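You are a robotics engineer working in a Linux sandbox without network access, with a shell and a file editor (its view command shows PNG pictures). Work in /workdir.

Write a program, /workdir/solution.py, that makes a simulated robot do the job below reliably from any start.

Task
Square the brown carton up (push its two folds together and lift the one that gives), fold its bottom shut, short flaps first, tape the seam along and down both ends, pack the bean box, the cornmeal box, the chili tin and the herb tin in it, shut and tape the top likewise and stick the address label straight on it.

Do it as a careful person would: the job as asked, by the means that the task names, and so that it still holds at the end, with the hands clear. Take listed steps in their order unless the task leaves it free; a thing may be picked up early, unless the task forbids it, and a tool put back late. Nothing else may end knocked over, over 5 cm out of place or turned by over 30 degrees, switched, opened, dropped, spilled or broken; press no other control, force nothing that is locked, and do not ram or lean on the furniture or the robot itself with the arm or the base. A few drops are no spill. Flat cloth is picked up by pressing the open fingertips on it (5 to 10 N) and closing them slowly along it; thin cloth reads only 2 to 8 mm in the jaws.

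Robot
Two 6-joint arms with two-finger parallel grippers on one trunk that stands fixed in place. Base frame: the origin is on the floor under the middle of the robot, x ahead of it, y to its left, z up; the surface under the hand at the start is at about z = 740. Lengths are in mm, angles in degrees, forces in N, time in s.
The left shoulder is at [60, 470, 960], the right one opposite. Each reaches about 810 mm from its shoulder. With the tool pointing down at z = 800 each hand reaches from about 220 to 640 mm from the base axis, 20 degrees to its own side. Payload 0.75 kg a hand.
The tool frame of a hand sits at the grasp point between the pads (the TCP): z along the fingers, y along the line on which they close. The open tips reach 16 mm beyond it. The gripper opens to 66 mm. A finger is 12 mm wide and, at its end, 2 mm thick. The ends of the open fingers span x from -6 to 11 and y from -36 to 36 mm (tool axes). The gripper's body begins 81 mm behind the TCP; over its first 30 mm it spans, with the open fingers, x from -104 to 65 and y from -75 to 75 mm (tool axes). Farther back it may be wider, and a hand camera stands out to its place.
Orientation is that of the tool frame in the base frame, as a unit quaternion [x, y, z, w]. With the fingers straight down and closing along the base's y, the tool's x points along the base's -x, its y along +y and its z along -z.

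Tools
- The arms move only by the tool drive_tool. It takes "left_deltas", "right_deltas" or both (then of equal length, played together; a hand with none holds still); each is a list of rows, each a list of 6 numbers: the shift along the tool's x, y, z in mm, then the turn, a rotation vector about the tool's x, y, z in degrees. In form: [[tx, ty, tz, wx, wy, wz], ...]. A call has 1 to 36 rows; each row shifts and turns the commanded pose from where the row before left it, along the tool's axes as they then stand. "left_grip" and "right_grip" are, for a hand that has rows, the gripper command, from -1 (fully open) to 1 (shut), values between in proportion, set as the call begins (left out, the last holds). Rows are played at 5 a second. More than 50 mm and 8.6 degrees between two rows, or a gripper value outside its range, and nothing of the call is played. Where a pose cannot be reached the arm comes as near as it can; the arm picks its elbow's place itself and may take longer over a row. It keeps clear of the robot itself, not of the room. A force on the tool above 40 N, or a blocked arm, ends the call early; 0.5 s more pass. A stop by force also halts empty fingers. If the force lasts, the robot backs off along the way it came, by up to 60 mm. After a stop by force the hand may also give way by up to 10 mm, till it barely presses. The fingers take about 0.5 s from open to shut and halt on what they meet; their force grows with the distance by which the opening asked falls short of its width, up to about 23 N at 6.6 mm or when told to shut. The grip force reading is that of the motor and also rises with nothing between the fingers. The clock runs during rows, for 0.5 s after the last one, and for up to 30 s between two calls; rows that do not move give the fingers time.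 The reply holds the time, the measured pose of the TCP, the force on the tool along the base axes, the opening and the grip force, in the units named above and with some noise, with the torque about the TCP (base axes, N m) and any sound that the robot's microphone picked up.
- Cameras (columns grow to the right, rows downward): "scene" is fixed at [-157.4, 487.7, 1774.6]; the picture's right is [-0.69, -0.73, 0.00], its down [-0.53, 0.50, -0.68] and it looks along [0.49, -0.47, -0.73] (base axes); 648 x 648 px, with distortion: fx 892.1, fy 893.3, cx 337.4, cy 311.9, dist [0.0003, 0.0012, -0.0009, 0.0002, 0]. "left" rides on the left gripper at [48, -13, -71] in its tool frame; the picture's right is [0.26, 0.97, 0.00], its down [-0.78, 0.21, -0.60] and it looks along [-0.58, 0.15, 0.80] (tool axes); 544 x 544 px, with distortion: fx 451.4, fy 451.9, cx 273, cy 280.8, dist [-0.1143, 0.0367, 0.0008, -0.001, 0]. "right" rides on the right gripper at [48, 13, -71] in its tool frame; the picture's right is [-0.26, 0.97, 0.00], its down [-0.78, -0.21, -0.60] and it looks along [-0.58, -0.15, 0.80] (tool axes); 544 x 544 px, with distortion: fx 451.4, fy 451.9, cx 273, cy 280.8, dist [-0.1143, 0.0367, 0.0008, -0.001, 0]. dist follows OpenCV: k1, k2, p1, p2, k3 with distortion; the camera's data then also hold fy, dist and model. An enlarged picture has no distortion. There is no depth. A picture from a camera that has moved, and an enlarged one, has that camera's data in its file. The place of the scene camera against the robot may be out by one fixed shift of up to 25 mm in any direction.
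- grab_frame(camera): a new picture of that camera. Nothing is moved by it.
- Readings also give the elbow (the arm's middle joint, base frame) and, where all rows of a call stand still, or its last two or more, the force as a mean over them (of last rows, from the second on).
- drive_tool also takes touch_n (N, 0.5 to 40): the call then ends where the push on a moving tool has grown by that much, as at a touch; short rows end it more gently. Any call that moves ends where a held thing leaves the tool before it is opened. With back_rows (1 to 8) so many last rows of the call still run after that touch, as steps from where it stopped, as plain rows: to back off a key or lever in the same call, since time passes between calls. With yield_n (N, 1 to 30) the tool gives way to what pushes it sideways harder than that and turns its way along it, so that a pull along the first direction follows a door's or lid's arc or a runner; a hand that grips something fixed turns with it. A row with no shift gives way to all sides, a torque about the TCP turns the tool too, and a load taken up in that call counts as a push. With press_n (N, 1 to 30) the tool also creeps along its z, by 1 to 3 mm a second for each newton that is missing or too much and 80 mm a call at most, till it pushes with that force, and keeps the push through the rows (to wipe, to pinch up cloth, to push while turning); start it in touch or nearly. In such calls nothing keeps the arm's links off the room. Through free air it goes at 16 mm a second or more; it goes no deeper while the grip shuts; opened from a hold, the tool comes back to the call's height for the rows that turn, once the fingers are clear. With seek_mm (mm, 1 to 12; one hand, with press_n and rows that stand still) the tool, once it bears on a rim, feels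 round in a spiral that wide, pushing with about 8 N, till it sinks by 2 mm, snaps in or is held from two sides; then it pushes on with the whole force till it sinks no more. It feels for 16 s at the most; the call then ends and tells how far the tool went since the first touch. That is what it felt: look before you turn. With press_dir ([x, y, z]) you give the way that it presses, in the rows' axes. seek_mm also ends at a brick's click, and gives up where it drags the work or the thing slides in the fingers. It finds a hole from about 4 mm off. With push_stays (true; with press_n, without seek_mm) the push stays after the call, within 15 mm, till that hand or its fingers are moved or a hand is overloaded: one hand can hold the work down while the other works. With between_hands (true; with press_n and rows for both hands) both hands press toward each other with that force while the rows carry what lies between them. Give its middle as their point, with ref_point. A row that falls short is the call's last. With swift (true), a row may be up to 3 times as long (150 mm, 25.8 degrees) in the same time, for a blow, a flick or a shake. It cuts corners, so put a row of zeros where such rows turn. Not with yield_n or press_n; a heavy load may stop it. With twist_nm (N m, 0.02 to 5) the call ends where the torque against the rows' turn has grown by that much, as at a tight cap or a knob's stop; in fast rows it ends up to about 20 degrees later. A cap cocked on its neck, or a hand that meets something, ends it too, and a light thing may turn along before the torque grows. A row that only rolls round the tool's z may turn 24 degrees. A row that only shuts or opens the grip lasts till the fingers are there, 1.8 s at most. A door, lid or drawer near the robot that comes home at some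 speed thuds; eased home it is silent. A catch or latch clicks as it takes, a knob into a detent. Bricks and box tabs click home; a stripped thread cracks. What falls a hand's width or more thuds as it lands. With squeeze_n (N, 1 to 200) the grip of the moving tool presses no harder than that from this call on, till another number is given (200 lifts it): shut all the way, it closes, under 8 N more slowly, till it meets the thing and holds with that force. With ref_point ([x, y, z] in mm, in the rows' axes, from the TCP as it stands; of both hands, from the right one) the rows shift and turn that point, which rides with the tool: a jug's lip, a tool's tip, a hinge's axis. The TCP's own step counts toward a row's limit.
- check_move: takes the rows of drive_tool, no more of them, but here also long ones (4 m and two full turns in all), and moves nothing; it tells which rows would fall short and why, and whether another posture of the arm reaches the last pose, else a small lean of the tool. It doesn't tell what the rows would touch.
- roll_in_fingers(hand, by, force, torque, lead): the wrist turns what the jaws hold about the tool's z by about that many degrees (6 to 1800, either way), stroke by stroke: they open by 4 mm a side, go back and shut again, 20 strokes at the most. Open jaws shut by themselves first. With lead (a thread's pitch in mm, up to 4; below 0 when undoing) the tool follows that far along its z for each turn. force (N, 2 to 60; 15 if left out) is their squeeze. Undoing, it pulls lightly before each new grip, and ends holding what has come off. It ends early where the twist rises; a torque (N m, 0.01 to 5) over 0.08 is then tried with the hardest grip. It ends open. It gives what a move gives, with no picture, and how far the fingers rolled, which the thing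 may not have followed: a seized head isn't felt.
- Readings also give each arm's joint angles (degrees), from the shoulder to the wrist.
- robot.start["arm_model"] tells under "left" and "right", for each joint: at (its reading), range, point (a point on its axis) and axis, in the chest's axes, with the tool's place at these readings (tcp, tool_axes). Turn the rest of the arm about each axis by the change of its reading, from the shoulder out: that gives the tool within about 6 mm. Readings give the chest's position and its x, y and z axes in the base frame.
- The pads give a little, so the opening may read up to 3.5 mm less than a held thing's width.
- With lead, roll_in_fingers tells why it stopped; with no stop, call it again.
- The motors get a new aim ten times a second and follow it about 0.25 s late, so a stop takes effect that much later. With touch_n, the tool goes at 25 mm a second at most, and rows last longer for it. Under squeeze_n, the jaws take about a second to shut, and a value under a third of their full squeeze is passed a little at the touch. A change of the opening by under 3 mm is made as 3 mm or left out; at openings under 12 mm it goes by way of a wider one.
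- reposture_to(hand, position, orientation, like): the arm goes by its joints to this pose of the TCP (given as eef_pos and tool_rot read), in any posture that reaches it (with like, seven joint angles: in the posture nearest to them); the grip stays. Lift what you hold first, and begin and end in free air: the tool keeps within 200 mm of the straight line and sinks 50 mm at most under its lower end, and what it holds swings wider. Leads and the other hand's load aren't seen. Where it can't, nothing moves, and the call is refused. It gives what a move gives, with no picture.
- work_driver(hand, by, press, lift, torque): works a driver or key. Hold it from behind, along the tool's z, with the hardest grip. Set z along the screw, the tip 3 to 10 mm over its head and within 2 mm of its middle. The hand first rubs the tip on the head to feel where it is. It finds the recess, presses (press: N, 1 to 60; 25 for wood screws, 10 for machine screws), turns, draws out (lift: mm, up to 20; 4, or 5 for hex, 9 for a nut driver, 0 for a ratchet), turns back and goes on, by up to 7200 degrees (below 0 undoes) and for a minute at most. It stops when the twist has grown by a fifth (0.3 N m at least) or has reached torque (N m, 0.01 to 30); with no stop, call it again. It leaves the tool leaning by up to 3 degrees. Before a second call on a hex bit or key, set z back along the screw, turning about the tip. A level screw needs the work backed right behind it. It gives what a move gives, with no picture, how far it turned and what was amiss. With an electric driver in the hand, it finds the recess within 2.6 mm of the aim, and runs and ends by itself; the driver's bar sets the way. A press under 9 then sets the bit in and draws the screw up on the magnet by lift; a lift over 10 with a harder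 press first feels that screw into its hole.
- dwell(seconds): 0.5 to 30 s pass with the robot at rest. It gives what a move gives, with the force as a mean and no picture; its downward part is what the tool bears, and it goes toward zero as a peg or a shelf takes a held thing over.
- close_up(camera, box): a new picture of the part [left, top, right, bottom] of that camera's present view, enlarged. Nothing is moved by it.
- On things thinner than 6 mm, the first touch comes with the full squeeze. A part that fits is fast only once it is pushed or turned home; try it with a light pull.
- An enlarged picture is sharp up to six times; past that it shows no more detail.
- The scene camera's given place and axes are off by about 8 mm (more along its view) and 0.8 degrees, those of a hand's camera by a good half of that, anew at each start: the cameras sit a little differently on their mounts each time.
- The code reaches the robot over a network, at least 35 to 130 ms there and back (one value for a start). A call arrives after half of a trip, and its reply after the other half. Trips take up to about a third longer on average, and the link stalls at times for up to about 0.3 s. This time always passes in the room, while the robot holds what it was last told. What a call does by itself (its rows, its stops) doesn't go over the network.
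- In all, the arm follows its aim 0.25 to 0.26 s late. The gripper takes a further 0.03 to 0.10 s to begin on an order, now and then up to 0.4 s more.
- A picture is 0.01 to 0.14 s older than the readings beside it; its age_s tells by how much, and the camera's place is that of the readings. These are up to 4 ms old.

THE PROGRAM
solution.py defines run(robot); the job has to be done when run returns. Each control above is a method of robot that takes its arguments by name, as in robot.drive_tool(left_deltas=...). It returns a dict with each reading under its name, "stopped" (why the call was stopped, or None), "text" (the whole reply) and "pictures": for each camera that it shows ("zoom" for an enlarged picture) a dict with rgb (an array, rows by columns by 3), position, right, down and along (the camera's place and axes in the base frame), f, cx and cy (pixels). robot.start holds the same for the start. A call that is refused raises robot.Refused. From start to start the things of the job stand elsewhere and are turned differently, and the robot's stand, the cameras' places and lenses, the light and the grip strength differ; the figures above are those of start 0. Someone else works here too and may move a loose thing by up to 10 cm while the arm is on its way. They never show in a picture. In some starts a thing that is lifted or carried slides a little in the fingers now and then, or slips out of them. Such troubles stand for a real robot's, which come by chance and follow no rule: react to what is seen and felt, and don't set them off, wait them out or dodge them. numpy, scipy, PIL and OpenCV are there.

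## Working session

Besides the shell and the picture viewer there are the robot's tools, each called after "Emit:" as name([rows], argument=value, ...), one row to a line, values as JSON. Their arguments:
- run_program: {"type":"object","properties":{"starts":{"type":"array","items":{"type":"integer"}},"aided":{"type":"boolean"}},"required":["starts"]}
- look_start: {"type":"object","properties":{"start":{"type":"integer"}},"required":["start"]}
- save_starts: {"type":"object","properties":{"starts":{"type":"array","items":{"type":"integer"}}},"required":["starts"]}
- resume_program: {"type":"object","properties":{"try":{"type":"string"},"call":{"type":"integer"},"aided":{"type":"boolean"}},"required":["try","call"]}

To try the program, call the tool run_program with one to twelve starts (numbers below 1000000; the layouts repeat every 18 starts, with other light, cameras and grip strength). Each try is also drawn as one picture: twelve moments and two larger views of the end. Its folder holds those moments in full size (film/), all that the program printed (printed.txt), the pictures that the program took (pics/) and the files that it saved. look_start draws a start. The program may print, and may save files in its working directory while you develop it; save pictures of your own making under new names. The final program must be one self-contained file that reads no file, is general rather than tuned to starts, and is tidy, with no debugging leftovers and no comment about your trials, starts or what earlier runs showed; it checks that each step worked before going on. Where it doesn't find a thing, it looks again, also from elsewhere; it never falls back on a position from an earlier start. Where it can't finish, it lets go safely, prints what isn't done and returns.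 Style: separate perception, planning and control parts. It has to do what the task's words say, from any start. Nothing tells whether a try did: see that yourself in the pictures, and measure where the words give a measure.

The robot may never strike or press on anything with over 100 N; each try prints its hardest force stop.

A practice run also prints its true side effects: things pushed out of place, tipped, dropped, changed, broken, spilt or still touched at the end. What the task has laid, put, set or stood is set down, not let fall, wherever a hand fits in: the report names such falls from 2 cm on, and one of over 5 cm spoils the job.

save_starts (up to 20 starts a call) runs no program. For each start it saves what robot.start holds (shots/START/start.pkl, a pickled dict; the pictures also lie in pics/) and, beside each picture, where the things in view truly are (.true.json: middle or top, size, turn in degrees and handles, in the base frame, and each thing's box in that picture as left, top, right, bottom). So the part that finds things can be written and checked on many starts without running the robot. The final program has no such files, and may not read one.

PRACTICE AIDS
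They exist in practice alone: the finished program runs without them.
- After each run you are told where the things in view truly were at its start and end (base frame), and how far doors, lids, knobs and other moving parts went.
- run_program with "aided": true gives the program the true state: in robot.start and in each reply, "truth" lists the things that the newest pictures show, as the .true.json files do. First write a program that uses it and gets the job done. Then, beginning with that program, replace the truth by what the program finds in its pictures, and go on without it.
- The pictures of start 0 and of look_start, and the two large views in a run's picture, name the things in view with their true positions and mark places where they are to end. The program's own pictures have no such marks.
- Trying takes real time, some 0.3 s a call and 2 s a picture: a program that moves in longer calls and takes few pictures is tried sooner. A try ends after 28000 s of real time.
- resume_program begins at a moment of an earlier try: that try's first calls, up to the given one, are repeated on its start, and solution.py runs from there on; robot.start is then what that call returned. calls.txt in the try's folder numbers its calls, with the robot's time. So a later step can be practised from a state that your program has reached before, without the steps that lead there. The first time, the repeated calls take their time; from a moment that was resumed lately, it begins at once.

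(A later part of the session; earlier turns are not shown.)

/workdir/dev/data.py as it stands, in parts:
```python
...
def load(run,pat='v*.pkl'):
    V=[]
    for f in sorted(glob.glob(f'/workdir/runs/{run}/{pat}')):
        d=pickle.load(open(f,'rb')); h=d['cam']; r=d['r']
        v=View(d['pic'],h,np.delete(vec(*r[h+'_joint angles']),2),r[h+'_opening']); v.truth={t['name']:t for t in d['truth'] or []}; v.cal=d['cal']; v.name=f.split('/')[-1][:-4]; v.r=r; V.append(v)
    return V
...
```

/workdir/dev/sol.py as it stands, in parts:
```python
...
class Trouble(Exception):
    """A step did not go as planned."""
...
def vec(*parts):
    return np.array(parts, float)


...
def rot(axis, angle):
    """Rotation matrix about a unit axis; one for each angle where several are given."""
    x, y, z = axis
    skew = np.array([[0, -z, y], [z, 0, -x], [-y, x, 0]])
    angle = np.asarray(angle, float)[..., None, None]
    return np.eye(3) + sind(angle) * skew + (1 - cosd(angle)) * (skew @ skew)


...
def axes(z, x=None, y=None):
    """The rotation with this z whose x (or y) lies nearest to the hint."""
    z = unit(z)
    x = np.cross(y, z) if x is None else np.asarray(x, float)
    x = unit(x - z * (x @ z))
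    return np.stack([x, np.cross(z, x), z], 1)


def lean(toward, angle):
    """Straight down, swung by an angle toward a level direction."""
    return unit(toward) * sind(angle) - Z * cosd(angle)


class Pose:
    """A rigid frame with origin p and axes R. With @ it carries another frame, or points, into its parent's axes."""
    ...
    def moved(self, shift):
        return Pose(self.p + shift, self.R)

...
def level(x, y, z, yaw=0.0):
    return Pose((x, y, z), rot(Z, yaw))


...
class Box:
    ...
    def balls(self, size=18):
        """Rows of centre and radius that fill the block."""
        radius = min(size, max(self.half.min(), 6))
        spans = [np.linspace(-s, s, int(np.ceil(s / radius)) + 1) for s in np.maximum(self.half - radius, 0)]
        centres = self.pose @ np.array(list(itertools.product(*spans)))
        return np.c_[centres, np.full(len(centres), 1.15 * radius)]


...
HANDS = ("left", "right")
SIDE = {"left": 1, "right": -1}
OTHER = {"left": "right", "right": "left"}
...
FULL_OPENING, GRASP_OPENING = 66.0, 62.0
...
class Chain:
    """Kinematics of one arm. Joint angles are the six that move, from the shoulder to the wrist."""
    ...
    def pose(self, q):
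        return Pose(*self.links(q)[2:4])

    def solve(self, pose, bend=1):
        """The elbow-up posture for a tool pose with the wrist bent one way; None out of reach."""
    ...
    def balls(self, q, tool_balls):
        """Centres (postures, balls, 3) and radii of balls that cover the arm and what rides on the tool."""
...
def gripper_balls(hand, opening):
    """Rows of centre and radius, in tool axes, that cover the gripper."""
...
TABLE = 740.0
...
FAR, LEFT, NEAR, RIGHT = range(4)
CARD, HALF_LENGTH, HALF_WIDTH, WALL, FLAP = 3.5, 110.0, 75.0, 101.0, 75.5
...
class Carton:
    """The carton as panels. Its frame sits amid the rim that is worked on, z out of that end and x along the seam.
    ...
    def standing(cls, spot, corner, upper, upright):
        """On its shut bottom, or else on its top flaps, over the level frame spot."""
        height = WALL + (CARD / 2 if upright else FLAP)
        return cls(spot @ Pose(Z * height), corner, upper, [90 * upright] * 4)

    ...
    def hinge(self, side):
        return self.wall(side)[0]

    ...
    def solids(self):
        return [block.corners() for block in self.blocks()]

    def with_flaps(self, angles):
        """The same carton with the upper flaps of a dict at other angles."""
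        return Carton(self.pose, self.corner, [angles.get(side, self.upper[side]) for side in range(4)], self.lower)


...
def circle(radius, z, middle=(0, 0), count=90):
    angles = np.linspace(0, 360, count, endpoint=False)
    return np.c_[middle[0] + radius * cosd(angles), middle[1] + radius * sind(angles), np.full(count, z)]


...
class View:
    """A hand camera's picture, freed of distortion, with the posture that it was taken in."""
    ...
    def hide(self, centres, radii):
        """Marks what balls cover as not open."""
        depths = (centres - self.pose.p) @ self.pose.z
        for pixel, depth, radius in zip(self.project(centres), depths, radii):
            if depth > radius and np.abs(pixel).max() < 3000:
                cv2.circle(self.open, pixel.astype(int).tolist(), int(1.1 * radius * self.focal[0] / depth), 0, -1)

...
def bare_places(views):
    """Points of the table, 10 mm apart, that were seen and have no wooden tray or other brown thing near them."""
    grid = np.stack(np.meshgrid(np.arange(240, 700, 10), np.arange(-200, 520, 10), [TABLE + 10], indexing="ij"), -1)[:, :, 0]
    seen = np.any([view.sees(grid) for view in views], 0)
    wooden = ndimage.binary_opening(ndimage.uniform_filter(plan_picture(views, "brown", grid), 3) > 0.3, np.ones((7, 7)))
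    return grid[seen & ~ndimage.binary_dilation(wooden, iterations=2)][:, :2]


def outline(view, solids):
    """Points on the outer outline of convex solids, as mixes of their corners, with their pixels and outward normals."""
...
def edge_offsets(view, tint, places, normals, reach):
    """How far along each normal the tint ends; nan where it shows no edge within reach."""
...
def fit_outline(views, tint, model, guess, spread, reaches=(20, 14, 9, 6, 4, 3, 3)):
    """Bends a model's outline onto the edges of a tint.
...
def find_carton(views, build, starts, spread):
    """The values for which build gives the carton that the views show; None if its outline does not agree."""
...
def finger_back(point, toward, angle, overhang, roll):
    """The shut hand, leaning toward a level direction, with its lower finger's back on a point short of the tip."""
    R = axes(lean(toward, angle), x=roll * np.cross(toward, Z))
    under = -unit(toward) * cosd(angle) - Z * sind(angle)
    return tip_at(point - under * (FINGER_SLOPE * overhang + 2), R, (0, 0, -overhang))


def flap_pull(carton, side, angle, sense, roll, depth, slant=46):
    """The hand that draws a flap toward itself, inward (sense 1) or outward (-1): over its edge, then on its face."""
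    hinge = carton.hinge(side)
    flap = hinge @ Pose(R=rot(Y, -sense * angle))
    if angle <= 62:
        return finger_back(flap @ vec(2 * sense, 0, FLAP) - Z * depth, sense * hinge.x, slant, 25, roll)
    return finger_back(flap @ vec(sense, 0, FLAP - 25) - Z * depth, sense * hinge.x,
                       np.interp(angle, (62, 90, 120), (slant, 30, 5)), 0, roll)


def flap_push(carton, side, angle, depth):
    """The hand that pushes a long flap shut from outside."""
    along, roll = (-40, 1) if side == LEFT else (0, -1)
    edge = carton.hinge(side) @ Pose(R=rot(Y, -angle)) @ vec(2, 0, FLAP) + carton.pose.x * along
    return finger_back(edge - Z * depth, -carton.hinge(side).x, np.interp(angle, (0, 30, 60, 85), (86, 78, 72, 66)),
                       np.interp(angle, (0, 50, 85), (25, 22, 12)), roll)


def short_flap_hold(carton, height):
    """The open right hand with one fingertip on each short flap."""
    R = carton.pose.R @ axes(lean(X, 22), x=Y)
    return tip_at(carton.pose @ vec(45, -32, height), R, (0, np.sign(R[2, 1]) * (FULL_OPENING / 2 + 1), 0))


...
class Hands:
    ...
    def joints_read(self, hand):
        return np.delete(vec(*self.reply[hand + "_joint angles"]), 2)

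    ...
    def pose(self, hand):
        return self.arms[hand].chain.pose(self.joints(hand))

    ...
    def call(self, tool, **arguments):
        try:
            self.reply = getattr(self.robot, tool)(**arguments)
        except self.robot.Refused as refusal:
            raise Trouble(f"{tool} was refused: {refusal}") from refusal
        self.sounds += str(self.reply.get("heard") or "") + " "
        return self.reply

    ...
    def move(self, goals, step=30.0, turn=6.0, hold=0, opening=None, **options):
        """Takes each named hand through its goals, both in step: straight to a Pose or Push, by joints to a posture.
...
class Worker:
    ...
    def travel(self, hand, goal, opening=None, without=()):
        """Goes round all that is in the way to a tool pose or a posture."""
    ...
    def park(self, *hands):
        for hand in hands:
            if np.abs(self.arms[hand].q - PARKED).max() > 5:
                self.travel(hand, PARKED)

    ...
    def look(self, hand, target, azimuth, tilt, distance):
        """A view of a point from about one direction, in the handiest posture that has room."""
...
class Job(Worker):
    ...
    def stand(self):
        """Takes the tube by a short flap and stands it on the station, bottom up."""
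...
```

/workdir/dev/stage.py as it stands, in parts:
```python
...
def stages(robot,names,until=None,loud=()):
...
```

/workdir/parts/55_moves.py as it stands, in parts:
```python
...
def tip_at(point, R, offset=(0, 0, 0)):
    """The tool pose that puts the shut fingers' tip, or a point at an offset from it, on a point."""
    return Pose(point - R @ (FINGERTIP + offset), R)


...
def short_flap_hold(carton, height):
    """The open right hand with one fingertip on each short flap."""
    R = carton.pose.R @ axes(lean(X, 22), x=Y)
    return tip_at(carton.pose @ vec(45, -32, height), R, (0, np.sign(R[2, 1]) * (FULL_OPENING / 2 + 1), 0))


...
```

```bash
cd /workdir && cat >> parts/70_job.py <<'EOF'

    def sight_carton(self):
        """Finds the standing carton again: where it is, how square it is and how its upper flaps stand."""
        known = self.scene.carton

        def build(values):
            return Carton(level(*values[:2], known.pose.p[2], values[2]), values[3], values[4:], known.lower)

        place = vec(*known.pose.p[:2], known.pose.yaw, known.corner)
        starts = [np.r_[place, known.upper]]
        starts += [np.r_[place, known.with_flaps({side: angle}).upper] for side in range(4) for angle in (0, 25)]
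        views, middle = [], known.pose.p - Z * 35
        for round_ in range(2):
            views += [self.look(hand, middle, -SIDE[hand] * (55 + 30 * round_), 55, 400) for hand in HANDS]
            values = find_carton(views, build, starts, (12, 12, 4, 3, 12, 12, 12, 12))
            if values is not None:
                self.scene.carton = build(values)
                return self.scene.carton
            starts += [starts[0] + np.r_[x, y, np.zeros(6)] for x in (-60, 0, 60) for y in (-60, 0, 60)]
        raise Trouble("the carton is not to be made out")

    def fold_short(self, side):
        """Bends a short flap so far in that it stays nearly shut."""
        hands, carton = self.hands, self.scene.carton
        farthest = 131 if carton.lower.any() else 138

        def pull(angle, depth):
            return flap_pull(carton, side, angle, 1, 1 if side == FAR else -1, depth, 46 if side == FAR else 42)

        first = max(carton.upper[side] - 4, -10)
        self.travel("right", pull(first, -35), 0)
        hands.move({"right": [pull(angle, np.interp(angle, (first, first + 3, 30, 60), (0, 8, 6, 2)))
                              for angle in np.r_[first, np.linspace(first + 3, farthest, 24)]]}, step=10)
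        hands.call("dwell", seconds=6)
        hands.move({"right": [pull(122, 0), pull(108, 0), pull(108, -130)]})
        self.scene.carton = carton.with_flaps({side: 78})

    def fold_shorts(self):
        self.sight_carton()
        self.park("left")
        self.fold_short(FAR)
        self.sight_carton()
        self.park("left")
        self.fold_short(NEAR)
        self.sight_carton()

    def fold_longs(self):
        """Folds the long flaps over the short ones, which the right hand holds down till the first one covers them."""
        hands, carton = self.hands, self.scene.carton

        def push(side, first, last, depth):
            return [flap_push(carton, side, angle, depth) for angle in np.linspace(first, last, int(abs(last - first) / 5) + 2)]

        self.travel("right", short_flap_hold(carton, 110), FULL_OPENING)
        self.travel("left", flap_push(carton, LEFT, carton.upper[LEFT], -25), 0)
        hands.move({"right": short_flap_hold(carton, 35)})
        hands.move({"right": short_flap_hold(carton, -6)}, step=6)
        hands.move({"left": push(LEFT, carton.upper[LEFT], 38, 6)}, step=8, hold=1)
        hands.move({"right": [short_flap_hold(carton, 40), short_flap_hold(carton, 110),
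                              short_flap_hold(carton, 120).moved(-carton.pose.y * 100)]})
        hands.move({"left": push(LEFT, 38, 88, 3)}, step=10)
        self.scene.carton = carton.with_flaps({LEFT: 85})
        self.travel("right", flap_push(carton, RIGHT, carton.upper[RIGHT], -25), 0)
        hands.move({"right": push(RIGHT, carton.upper[RIGHT], 50, 6) + push(RIGHT, 55, 88, 3)}, step=8)
        hands.call("dwell", seconds=8)
        hands.move({hand: push(side, 70, 40, -5) + [flap_push(carton, side, 40, -80).moved(carton.pose.y * 60 * SIDE[hand])]
                    for hand, side in (("left", LEFT), ("right", RIGHT))})
        self.scene.carton = carton.with_flaps({LEFT: 46, RIGHT: 46, FAR: 87, NEAR: 87})
        self.sight_carton()
EOF
./py - <<'EOF'
import re
p='/workdir/parts/55_moves.py'; s=open(p).read()
s=s.replace('''    flap = hinge @ Pose(R=rot(Y, -sense * angle))
    if angle <= 62:
        return finger_back(flap @ vec(2 * sense, 0, FLAP) - Z * depth, sense * hinge.x, slant, 25, roll)
    return finger_back(flap @ vec(sense, 0, FLAP - 25) - Z * depth, sense * hinge.x,
                       np.interp(angle, (62, 90, 120), (slant, 30, 5)), 0, roll)''','''    flap = hinge @ Pose(R=rot(Y, -sense * angle))
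    toward = rot(Z, np.interp(angle, (50, 90), (-15, 0)) * (side == NEAR)) @ (sense * hinge.x)
    if angle <= 62:
        return finger_back(flap @ vec(2 * sense, 0, FLAP) - Z * depth, toward, slant, 25, roll)
    return finger_back(flap @ vec(sense, 0, FLAP - 25) - Z * depth, toward,
                       np.interp(angle, (62, 90, 120), (slant, 30, 5)), 0, roll)''')
open(p,'w').write(s)
EOF
./build
cat > dev/exp.py <<'EOF'
from stage import *
NAMES=['survey','make_room','place_flat','square','stand','fold_shorts','fold_longs','end']
def run(robot):
    P,J=stages(robot,NAMES,'end',('fold_shorts','fold_longs'))
EOF
cat > /tmp/k.py <<'EOF'
from sol import *
np.set_printoptions(precision=0,suppress=True,linewidth=200)
R=Chain('right'); L=Chain('left')
for up in (0,1):
  K=Carton.standing(level(380,-115,TABLE,-8),90,(0,0,0,0),up)
  for side in (FAR,NEAR):
    for a in (0,30,62,70,90,120,138):
        print(up,side,a,R.solve(flap_pull(K,side,a,1,1 if side==FAR else -1,0,46 if side==FAR else 42)))
  for a in (0,30,60,88): print(up,'long',a,L.solve(flap_push(K,LEFT,a,0)),R.solve(flap_push(K,RIGHT,a,0)))
  print(R.solve(short_flap_hold(K,0)),R.solve(short_flap_hold(K,110)))
EOF
./py /tmp/k.py
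```

```text
0 0 0 [ 50.  25.  80. -47.  57. -12.]
0 0 30 [ 54.  22.  87. -49.  57.  -5.]
0 0 62 [ 57.  22.  93. -52.  56.   3.]
0 0 70 [ 56.  22.  92. -46.  56.  -2.]
0 0 90 [ 53.  24.  87. -31.  57. -15.]
0 0 120 [ 43.  34.  69.  -4.  73. -38.]
0 0 138 [ 43.  36.  68.  -4.  72. -38.]
0 2 0 [ 46.  22.  84.  39.  92. -26.]
0 2 30 [ 42.  27.  77.  37.  95. -28.]
0 2 62 [ 40.  34.  71.  35.  99. -34.]
0 2 70 [ 41.  34.  70.  32.  98. -36.]
0 2 90 [ 44.  34.  71.  23.  95. -40.]
0 2 120 [ 53.  23.  88.   5.  71. -30.]
0 2 138 [ 55.  23.  90.   5.  69. -29.]
0 long 0 [ 44.  30.  95. 110.  58. -40.] [ 17.   9. 131. 108.  71. -53.]
0 long 30 [ 48.  33.  87. 100.  49. -29.] [ 24.   9. 126. 105.  59. -46.]
0 long 60 [ 51.  37.  81.  92.  44. -22.] [ 28.  13. 123. 104.  52. -45.]
0 long 88 [ 52.  40.  79.  85.  41. -16.] [ 30.  16. 122. 101.  47. -44.]
[ 53.  16.  99. -23.  56. 163.] [ 53.  11.  85. -20.  74. 155.]
1 0 0 [ 50.  30.  87. -54.  49.  -0.]
1 0 30 [ 54.  28.  93. -56.  50.   6.]
1 0 62 [ 57.  29.  98. -60.  49.  15.]
1 0 70 [ 56.  29.  97. -53.  48.   9.]
1 0 90 [ 53.  30.  92. -36.  48.  -7.]
1 0 120 [ 43.  39.  75.  -4.  63. -37.]
1 0 138 [ 43.  42.  73.  -4.  62. -37.]
1 2 0 [ 46.  27.  90.  39.  83. -33.]
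1 2 30 [ 42.  32.  84.  37.  86. -35.]
1 2 62 [ 40.  39.  76.  35.  90. -40.]
1 2 70 [ 41.  39.  76.  31.  89. -41.]
1 2 90 [ 44.  39.  76.  23.  85. -44.]
1 2 120 [ 53.  30.  93.   5.  60. -31.]
1 2 138 [ 55.  30.  95.   5.  58. -30.]
1 long 0 [ 44.  39.  96. 115.  62. -50.] [ 17.  23. 132. 112.  76. -67.]
1 long 30 [ 48.  41.  88. 108.  51. -41.] [ 24.  22. 128. 112.  64. -61.]
1 long 60 [ 51.  45.  82. 102.  45. -35.] [ 28.  25. 124. 113.  56. -60.]
1 long 88 [ 52.  48.  79.  95.  41. -30.] [ 30.  28. 122. 112.  51. -60.]
[ 53.  23. 104. -28.  45. 169.] [ 53.  14.  95. -22.  62. 160.]
```

```bash
cd /workdir && ./py - <<'EOF'
p='/workdir/parts/55_moves.py'; s=open(p).read()
s=s.replace('''    R = carton.pose.R @ axes(lean(X, 22), x=Y)
    return tip_at(carton.pose @ vec(45, -32, height)''','''    R = carton.pose.R @ rot(Z, 10) @ axes(lean(X, 22), x=Y)
    return tip_at(carton.pose @ vec(46, -27, height)''')
open(p,'w').write(s)
p='/workdir/parts/70_job.py'; s=open(p).read()
s=s.replace('carton.upper[LEFT], 38, 6)','carton.upper[LEFT], 35, 6)').replace('push(LEFT, 38, 88, 3)','push(LEFT, 35, 88, 3)')
open(p,'w').write(s)
EOF
./build; grep -n "CK" runs/073_start9/log.txt runs/074_start9/log.txt
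```

```text
runs/073_start9/log.txt:3:== CK 67 before make_room t=142.8
runs/073_start9/log.txt:6:== CK 109 before place_flat t=205.5
runs/073_start9/log.txt:31:== CK 142 before square t=263.1
runs/073_start9/log.txt:51:== CK 161 before stand t=301.8
runs/074_start9/log.txt:41:== CK 177 before stand t=334.1
runs/074_start9/log.txt:52:== CK 187 before shut t=357.4
```

Emit:
resume_program(try="073_start9", call=142, aided=true)

```text
start 9: the program ran to its end; ended at 455 s after 75 calls; force stops 0; side effects: none; picture: runs/076_start9/film.png
truly, at the start (base frame, mm): brown carton middle [389.0, -235.0, 742.0], turned -118.0 degrees; bean box middle [282.0, -37.0, 760.0], turned -14.0 degrees; brown carton inside top [350.0, -214.0, 818.0], turned -118.0 degrees; cornmeal box middle [427.0, -15.0, 760.0], turned 56.0 degrees; chili tin middle [262.0, 57.0, 760.0], turned 108.0 degrees; herb tin middle [442.0, 104.0, 760.0], turned -178.0 degrees; address label middle [570.0, 36.0, 815.0], turned -102.0 degrees; brown carton left bottom flap middle [331.0, -164.0, 748.0], turned to 0.0 degrees (shut 90.0, open 0.0); brown carton front bottom flap middle [311.0, -193.0, 742.0], turned to 0.0 degrees (shut 90.0, open 0.0); brown carton left wall middle [406.0, -204.0, 748.0], turned to 2.0 degrees (shut 90.0, open 0.0); brown carton back bottom flap middle [240.0, -325.0, 751.0], turned to 0.0 degrees (shut 90.0, open 0.0); brown carton back wall middle [318.0, -367.0, 751.0], turned to 178.0 degrees (shut 90.0, open 0.0); brown carton right bottom flap middle [227.0, -358.0, 744.0], turned to -0.0 degrees (shut 90.0, open 0.0); brown carton left top flap middle [481.0, -244.0, 748.0], turned to 0.0 degrees (shut 90.0, open 0.0); brown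 carton front top flap middle [468.0, -277.0, 742.0], turned to 0.0 degrees (shut 90.0, open 0.0); brown carton right wall middle [302.0, -398.0, 744.0], turned to 2.0 degrees (shut 90.0, open 0.0)
truly, at the end (base frame, mm): brown carton middle [379.0, -21.0, 866.0], turned 175.0 degrees; bean box middle [338.0, 183.0, 760.0], turned 0.0 degrees; cornmeal box middle [515.0, 203.0, 760.0], turned 60.0 degrees; chili tin middle [262.0, 57.0, 760.0], turned 108.0 degrees; herb tin middle [609.0, 172.0, 760.0], turned -178.0 degrees; address label middle [570.0, 36.0, 815.0], turned -102.0 degrees; brown carton front bottom flap middle [376.0, -51.0, 940.0], turned to 53.0 degrees (shut 90.0, open 0.0); brown carton back bottom flap middle [362.0, -147.0, 945.0], turned to 42.6 degrees (shut 90.0, open 0.0); brown carton right bottom flap middle [296.0, -92.0, 914.0], turned to 88.5 degrees (shut 90.0, open 0.0); brown carton right wall middle [258.0, -88.0, 866.0], turned to 87.4 degrees (shut 90.0, open 0.0); brown carton back wall middle [360.0, -173.0, 866.0], turned to 92.6 degrees (shut 90.0, open 0.0); brown carton left bottom flap middle [443.0, -102.0, 914.0], turned to 88.8 degrees (shut 90.0, open 0.0); brown carton right top flap middle [258.0, -87.0, 782.0], turned to 0.0 degrees (shut 90.0, open 0.0); brown carton front top flap middle [379.0, -21.0, 778.0], turned to 0.7 degrees (shut 90.0, open 0.0); brown carton back top flap middle [360.0, -172.0, 778.0], turned to 1.4 degrees (shut 90.0, open 0.0); brown carton left wall middle [481.0, -106.0, 866.0], turned to 87.4 degrees (shut 90.0, open 0.0)
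truly, parts that move: brown carton left bottom flap turns from 90 (shut) to 0 (open) degrees: 0 at the start, 0 to 135.4 on the way, 88.8 at the end; brown carton front bottom flap turns from 90 (shut) to 0 (open) degrees: 0 at the start, 0 to 90.3 on the way, 53 at the end; brown carton left wall turns from 90 (shut) to 0 (open) degrees: 2 at the start, 2 to 135 on the way, 87.4 at the end; brown carton back bottom flap turns from 90 (shut) to 0 (open) degrees: 0 at the start, -1.3 to 74.2 on the way, 42.6 at the end; brown carton back wall turns from 90 (shut) to 0 (open) degrees: 178 at the start, 45 to 178 on the way, 92.6 at the end; brown carton right bottom flap turns from 90 (shut) to 0 (open) degrees: -0 at the start, -3.5 to 139.4 on the way, 88.5 at the end; brown carton left top flap turns from 90 (shut) to 0 (open) degrees: 0 at the start, 0 to 0 on the way, 0 at the end; brown carton front top flap turns from 90 (shut) to 0 (open) degrees: 0 at the start, -0.9 to 2 on the way, 0.7 at the end
```

```bash
cd /workdir; N=110 W=140 ./last 5 300
```

```text
/workdir/runs/076_start9
resumed (np.float64(0.0), '/workdir/runs/073_start9/ck_0142_square.pkl')
   fit [ 372.7 -202.7    0.1   91.1] +- [0.4 0.4 0.2 0.3] 0.66
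   carton [372.0, -203.0, 742.0] -90.0 0 in [327.0, -203.0, 818.0] kb=0 kt=0 kw=88 fb=0 ft=0 lb=0 lt=0 lw=92 rb=0 rt=0 rw=92
   est [ 322.2 -201.3  818.5] yaw 90.1 corner 91.1 [0. 0. 0. 0.]
== CK 162 before stand t=311.3
   carton [387.0, -33.0, 866.0] 174.0 90 in [379.0, -109.0, 911.0] kb=-0 kt=-0 kw=92 fb=0 ft=0 lb=0 lt=0 lw=88 rb=0 rt=0 rw=88
   est [ 380.  -115.   916.5] yaw -8.0 corner 91.1 [0. 0. 0. 0.]
== CK 172 before fold_shorts t=333.5
#173 l [ 245  100 1060] e [ 4.6 -1.  -1.8] F [ 0  1 -1] op 65.9 q [ 48 -13 120  57  40  10] 
#175 r [ 236 -320 1069] e [-2.2  3.1  0.3] F [ 0  1 -3] op 65.9 q [ 23 -39 126  21  74 -38] 
   fit [ 378.8 -110.2   -6.    89.1    4.6    3.6   -0.1   -9.3] +- [0.4 0.4 0.3 0.4 1.3 1.2 0.9 4.9] 0.68
#177 l [ 376  527 1019] e [ 3.3  2.2 -2. ] F [ 0  0 -2] op 65.9 q [-10 -19 120   0  59   0] 
#178 r [ 503 -122 1026] e [-1.  -1.1  1.7] F [-3 -4 -1] op 0.0 q [ 50  23  74 -43  60 -17] 
#179 r [ 453 -110  897] e [-3.   5.7  6.7] F [-6 -4  4] op 0.0 q [ 43  36  66  -3  73 -38] 
#181 r [ 438 -110 1037] e [-1.9  3.2 -6.9] F [-3 -4 -2] op 0.0 q [ 48  27  55 -11  88 -35] 
#182 l [ 241  107 1061] e [ 1.8  2.1 -1. ] F [0 0 1] op 65.9 q [ 47 -14 121  56  41  10] 
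#184 r [ 232 -315 1068] e [-2.4  1.  -0.8] F [0 2 2] op 65.7 q [ 35 -41 127   7  69 -37] 
   fit [ 378.3 -108.7   -5.6   88.6   81.    -1.7   -0.2   -2.1] +- [ 0.4  0.4  0.3  0.4 12.   0.7  0.9  1.2] 0.5
#186 l [ 355  151 1052] e [ 2.4 -0.1 -2.4] F [ 0 -2  2] op 65.9 q [ 26  -2 130 109  56  45] 
#188 r [ 353 -359 1068] e [-0.9  1.8 -0.6] F [-2  0 -2] op 65.7 q [   4  -20  114   26   71 -116] 
   fit [ 377.3 -108.6   -5.8   86.8   78.1   -1.9    1.3    1.2] +- [ 0.3  0.3  0.3  0.3 12.   0.6  0.6  1. ] 0.51
#190 l [ 375  525 1019] e [ 2.1 -0.3 -2.6] F [ 0  0 -2] op 65.9 q [-10 -19 120   0  59   0] 
#191 r [ 247  -88 1023] e [-3.3  1.4  0.6] F [-3 -4 -1] op 0.0 q [ 46  19  80  39  95 -21] 
#192 r [304 -98 895] e [3.7 1.8 4.6] F [2 2 4] op 0.0 q [ 54  23  89   5  68 -27] 
#194 r [ 315 -100 1036] e [-1.8  3.2 -7.9] F [-1 -1 -1] op 0.0 q [ 49  24  62  13 102 -29] 
#195 l [ 240  106 1061] e [ 2.1 -0.7 -1.2] F [1 1 1] op 65.9 q [ 47 -14 122  57  41  10] 
#197 r [ 236 -316 1070] e [0.7 0.4 1.4] F [2 2 1] op 65.9 q [ 24 -38 125  20  73 -36] 
   fit [ 371.  -107.4   -5.9   89.6   78.2   -0.4    7.2   -1.9] +- [ 0.4  0.6  0.4  0.4 12.   0.8 10.2  0.9] 0.51
   carton [380.0, -32.0, 866.0] 175.0 90 in [373.0, -109.0, 911.0] kb=-0 kt=1 kw=93 fb=0 ft=1 lb=80 lt=0 lw=87 rb=82 rt=0 rw=87
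   est [ 371.  -107.4  916.5] yaw -5.9 corner 89.6 [78.2 -0.4  7.2 -1.9]
== CK 200 before fold_longs t=407.3
#201 r [ 375 -145 1030] e [-1.8 -1.   1.5] F [1 0 0] op 65.9 q [ 52   7  88 -17  69 143] 
#202 l [ 343  -36 1025] e [ 2.  -1.4 -0.5] F [-3  3  2] op 44.9 q [ 45  25  98 110  55 -38] 
#203 r [ 374 -144  954] e [-2.6  0.   0.2] F [1 0 1] op 65.9 q [ 53  11  98 -19  56 147] 
#204 r [ 376 -142  916] e [-0.4  2.4  3.6] F [1 0 5] op 65.9 q [ 53  14 101 -21  50 151] 
#205 l [340 -77 992] e [ 3.3  0.6 11.7] F [-4  6  6] op 0.0 q [ 49  30  90 103  46 -32] 
#206 r [ 366 -240 1037] e [-0.3  3.8 -1.8] F [3 3 1] op 65.9 q [ 43  -6 104 -14  65 134] 
#207 l [ 339 -103  937] e [ 4.4 -2.4 12.2] F [-1  1  5] op 0.0 q [ 52  37  82  90  38 -20] 
#208 r [ 367 -177 1026] e [1.5 1.5 0.5] F [1 0 2] op 0.0 q [ 18   5 129 105  70 -47] 
#209 r [ 377 -104  945] e [ 4.2  6.4 20.3] F [-5 -4 15] op 0.0 q [ 31  15 120 102  48 -43] 
#211 l [ 344  -24 1055] e [ 1.  -1.5 -6.9] F [ 3 -4 -1] op 0.0 q [ 44  18  94  91  48 -18] 
#211 r [ 365 -184 1062] e [-0.   4.4 -0.4] F [-1  0 -3] op 0.0 q [ 17  -3 123  89  62 -27] 
#212 l [ 234  106 1064] e [ 3.  -1.9  2.2] F [ 2 -2  1] op 65.9 q [ 48 -15 122  57  40  11] 
#214 r [ 229 -315 1070] e [-2.1  3.7  2.7] F [2 2 2] op 65.9 q [ 12 -37 127  35  79 -30] 
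   fit [371.6 -96.3  -5.7  88.8  87.   55.2  31.8  43.5] +- [ 0.3  0.5  0.4  0.4 12.   0.5  2.3  0.5] 0.57
   carton [379.0, -21.0, 866.0] 175.0 90 in [373.0, -97.0, 911.0] kb=43 kt=1 kw=93 fb=53 ft=1 lb=89 lt=0 lw=87 rb=88 rt=0 rw=87
   est [371.6 -96.3 916.5] yaw -5.7 corner 88.8 [87.  55.2 31.8 43.5]
== CK 217 before end t=455.1
```

View /workdir/pics/a.jpg

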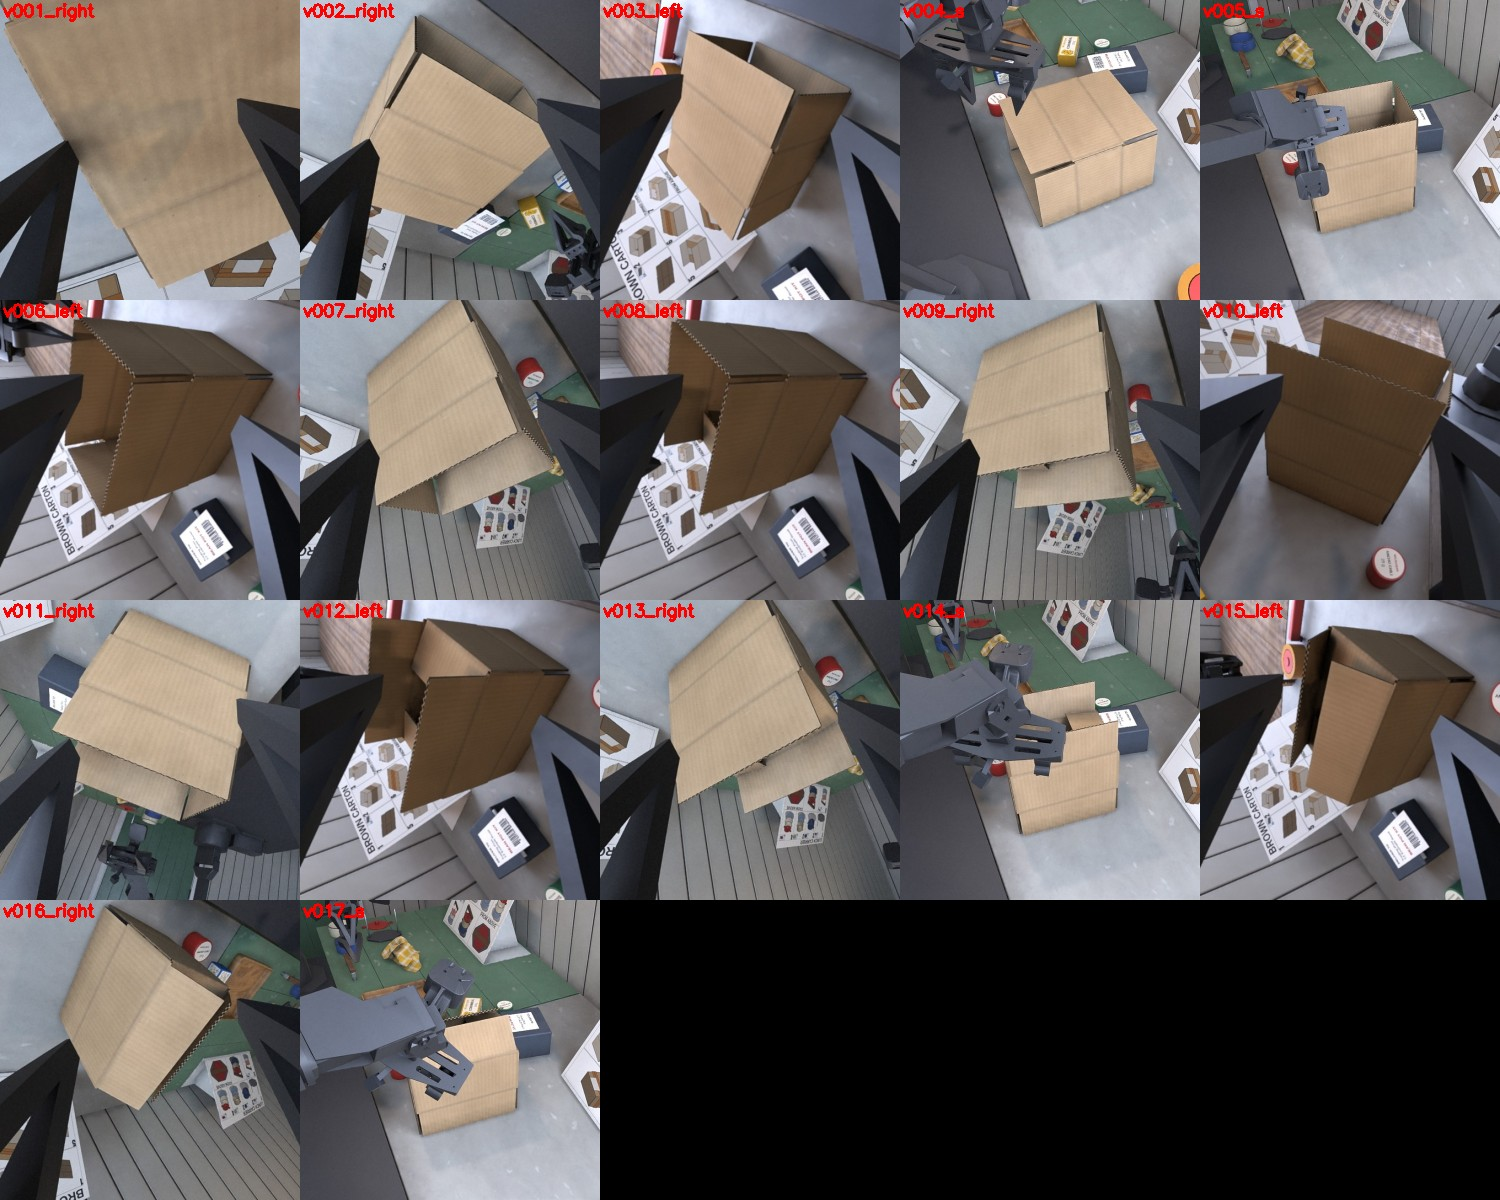

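```bash
cd /workdir && cat dev/data.py | head -30; cat > dev/ov.py <<'EOF'
from sol import *
import pickle,glob
np.set_printoptions(precision=1,suppress=True,linewidth=200)
def view(f,casts=None):
    d=pickle.load(open(f,'rb')); h=d['cam']; r=d['r']; q=np.delete(vec(*r[h+'_joint angles']),2)
    v=View(d['pic'],h,q,r[h+'_opening']); off,mount,sh=d['cal'][h]; c=Chain(h); c.shoulder=sh
    v.place(c.pose(q+off),mount); v.tool=c.pose(q+off); v.truth={t['name']:t for t in d['truth'] or []}; v.r=r
    o=OTHER[h]; c2=Chain(o); c2.shoulder=d['cal'][o][2]
    ce,ra=c2.balls(np.delete(vec(*r[o+'_joint angles']),2)+d['cal'][o][0],gripper_balls(o,r[o+'_opening'])); v.hide(ce[0],ra)
    if casts: v.cast=casts[h]
    return v
def state(f):
    with open(f,'rb') as fh: pickle.load(fh); return pickle.load(fh)[2]
def views(run,nums):
    d=state(sorted(glob.glob(f'/workdir/runs/{run}/ck_*.pkl'))[0])
    return [view(glob.glob(f'/workdir/runs/{run}/v{n:03d}_*.pkl')[0],d['casts']) for n in nums]
def sheet(ims,cols,name='/workdir/pics/a.jpg',size=None):
    if size: ims=[cv2.resize(i,(size,size),interpolation=cv2.INTER_AREA) for i in ims]
    ims=ims+[ims[0]*0]*(-len(ims)%cols)
    cv2.imwrite(name,np.vstack([np.hstack(ims[i:i+cols]) for i in range(0,len(ims),cols)])[:,:,::-1],[1,88])
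def marked(v,solids,tint='brown'):
    im=(v.rgb*(0.5+0.5*v.open[...,None])).astype(np.uint8)
    mix,pl,n=outline(v,solids); e=edge_offsets(v,tint,pl,n,6)
    for p,k in zip(pl,e): cv2.circle(im,np.round(p).astype(int).tolist(),2,(255,0,0) if np.isnan(k) else (0,255,0) if abs(k)<2 else (0,0,255) if k>0 else (255,255,0),-1)
    return im
EOF
cat > /tmp/k.py <<'EOF'
from ov import *
V=views('076_start9',(12,13,15,16))
a=Carton(level(371,-107.4,916.5,-5.9),89.6,(80,0,82,-1)); b=Carton(level(371.6,-96.3,916.5,-5.7),88.8,(88,54,88,43))
sheet([marked(v,k.solids()) for v,k in zip(V,(a,a,b,b))],2,size=700)
EOF
./py /tmp/k.py
```

```text
"""load saved views of a run"""
from sol import *
import pickle,glob
np.set_printoptions(precision=2,suppress=True,linewidth=200)
def load(run,pat='v*.pkl'):
    V=[]
    for f in sorted(glob.glob(f'/workdir/runs/{run}/{pat}')):
        d=pickle.load(open(f,'rb')); h=d['cam']; r=d['r']
        v=View(d['pic'],h,np.delete(vec(*r[h+'_joint angles']),2),r[h+'_opening']); v.truth={t['name']:t for t in d['truth'] or []}; v.cal=d['cal']; v.name=f.split('/')[-1][:-4]; v.r=r; V.append(v)
    return V
def truth(V):
    T={}
    for v in V: T.update(v.truth)
    return T
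def survey(s):
    """calibrated survey views of run 072"""
    V=load(f'072_start{s}'); cal,pts,cnt=pickle.load(open(f'/tmp/cal{s}.pkl','rb'))
    dz=np.median(pts[abs(pts[:,2]-781)<9,2])-780; pts=pts-Z*dz
    for h in HANDS:
        cast=np.median([np.median(v.chroma()[v.open>0],0) for v in V if v.hand==h],0)
        for v in V:
            if v.hand==h: v.cast=cast; v.place(Chain(h).pose(v.joints+cal[h][0]).moved(-Z*dz),cal[h][1])
    return V,truth(V),pts,dz
```

View /workdir/pics/a.jpg

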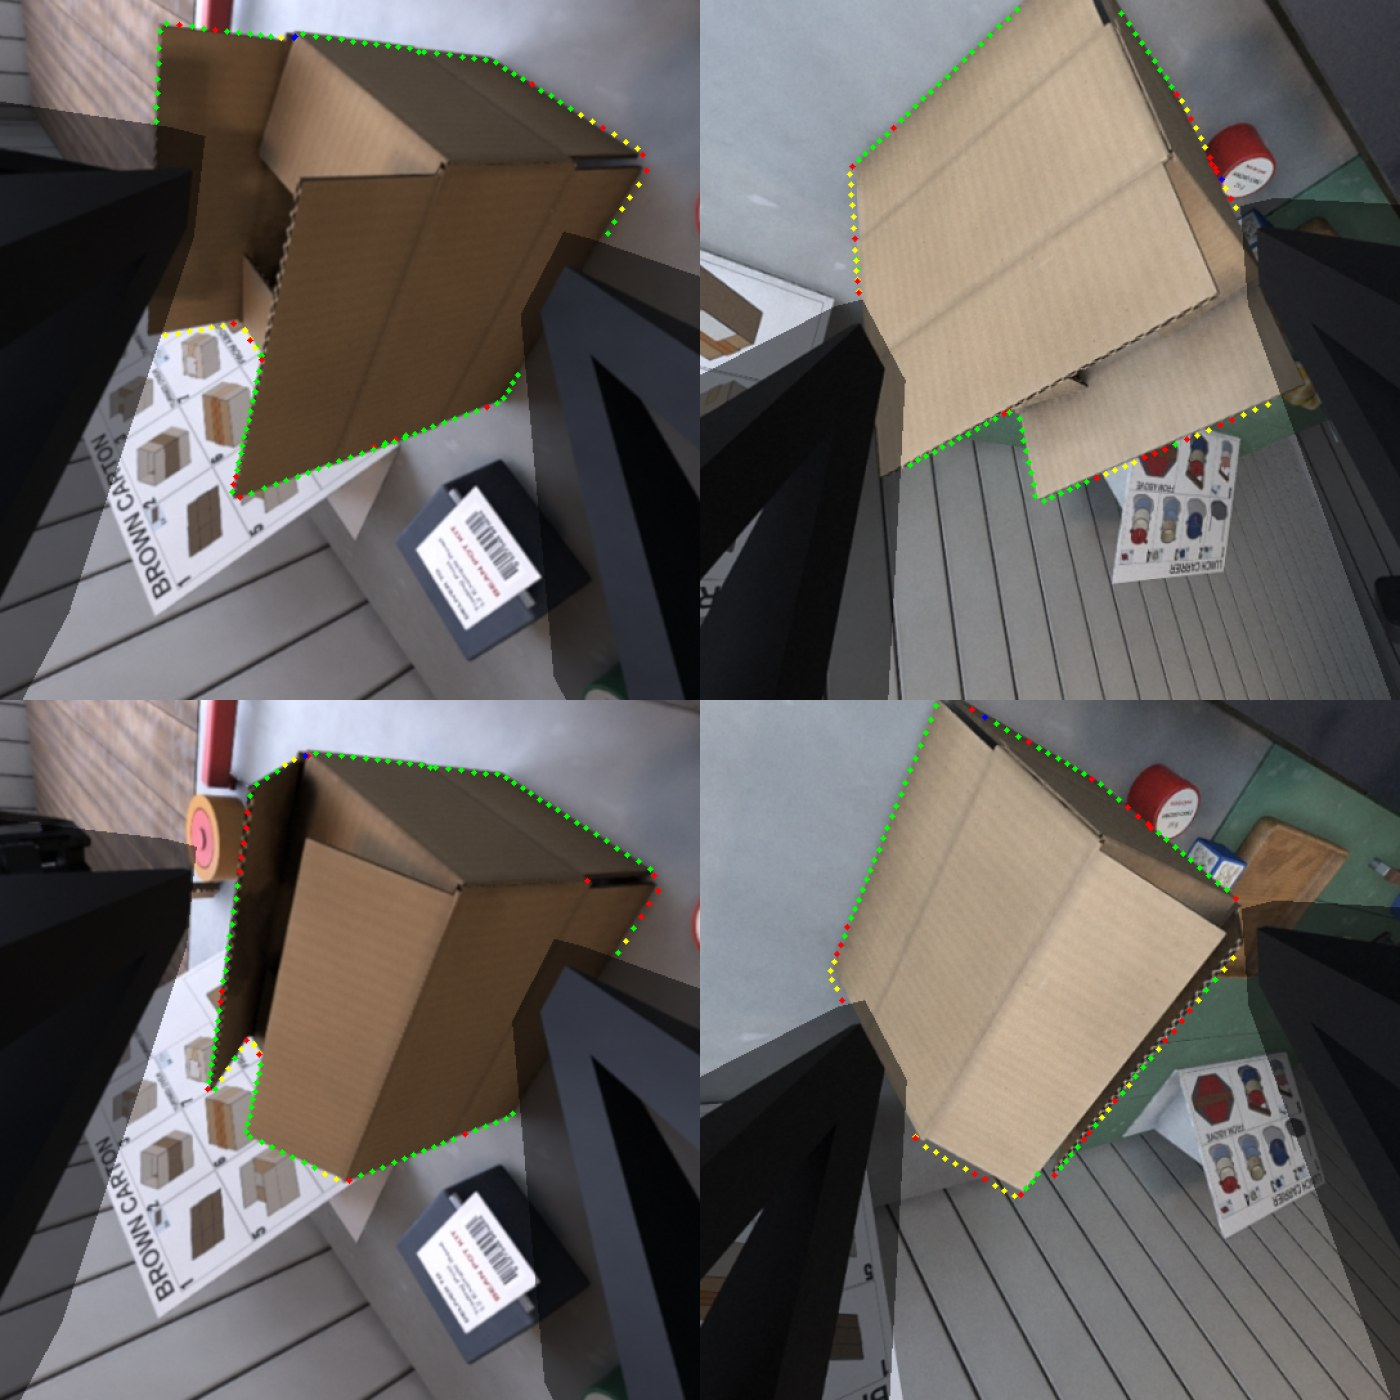

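```bash
cd /workdir && cat > /tmp/k.py <<'EOF'
from ov import *
import sol
sets=[((6,7),(378.8,-110,-6,88,0,0,0,0)),((8,9),(378.5,-109,-5.6,88,80,0,0,0)),((10,11),(378,-109,-5.8,88,80,0,0,0)),((12,13),(372,-108,-5.9,88,80,0,82,0)),((15,16),(372,-96.5,-5.7,88,88,54,88,43))]
for nums,g in sets:
    V=views('076_start9',nums)
    def model(v):
        sol.HALF_LENGTH,sol.HALF_WIDTH,sol.FLAP=v[6],v[7],v[8]
        return Carton(level(v[0],v[1],v[9],v[2]),v[3],(g[4],v[4],g[6],v[5])).solids()
    r=fit_outline(V,'brown',model,(*g[:4],g[5],g[7],110,75,75.5,916.5),(8,8,3,3,5,5,3,3,3,3),(9,6,4,3,3)); print(r[0],r[1],round(r[2],2))
EOF
./py /tmp/k.py
```

```text
[ 377.7 -109.9   -5.7   88.7    0.1   -1.9  108.8   74.5   75.2  915.4] [0.7 0.4 0.3 0.4 1.4 2.4 0.7 0.8 0.8 0.8] 0.76
[ 377.5 -108.6   -5.4   88.3   -0.    -0.5  108.9   74.8   75.1  915.3] [0.5 0.4 0.3 0.3 0.8 1.3 0.5 0.6 0.7 0.6] 0.76
[ 377.1 -107.5   -5.5   86.6   -0.9    0.7  109.    74.9   74.9  916.8] [0.4 0.4 0.3 0.4 1.5 1.9 0.6 1.3 1.  1. ] 0.78
[ 370.6 -108.1   -5.2   88.2    0.3   -0.8  108.7   74.6   74.7  915.9] [0.5 0.4 0.3 0.4 0.9 1.2 0.5 0.7 0.7 0.7] 0.74
[370.  -96.   -4.8  87.8  54.6  42.7 108.4  73.9  75.7 915.9] [0.7 0.5 0.3 0.4 1.1 1.1 0.6 0.8 0.7 1.1] 0.68
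```

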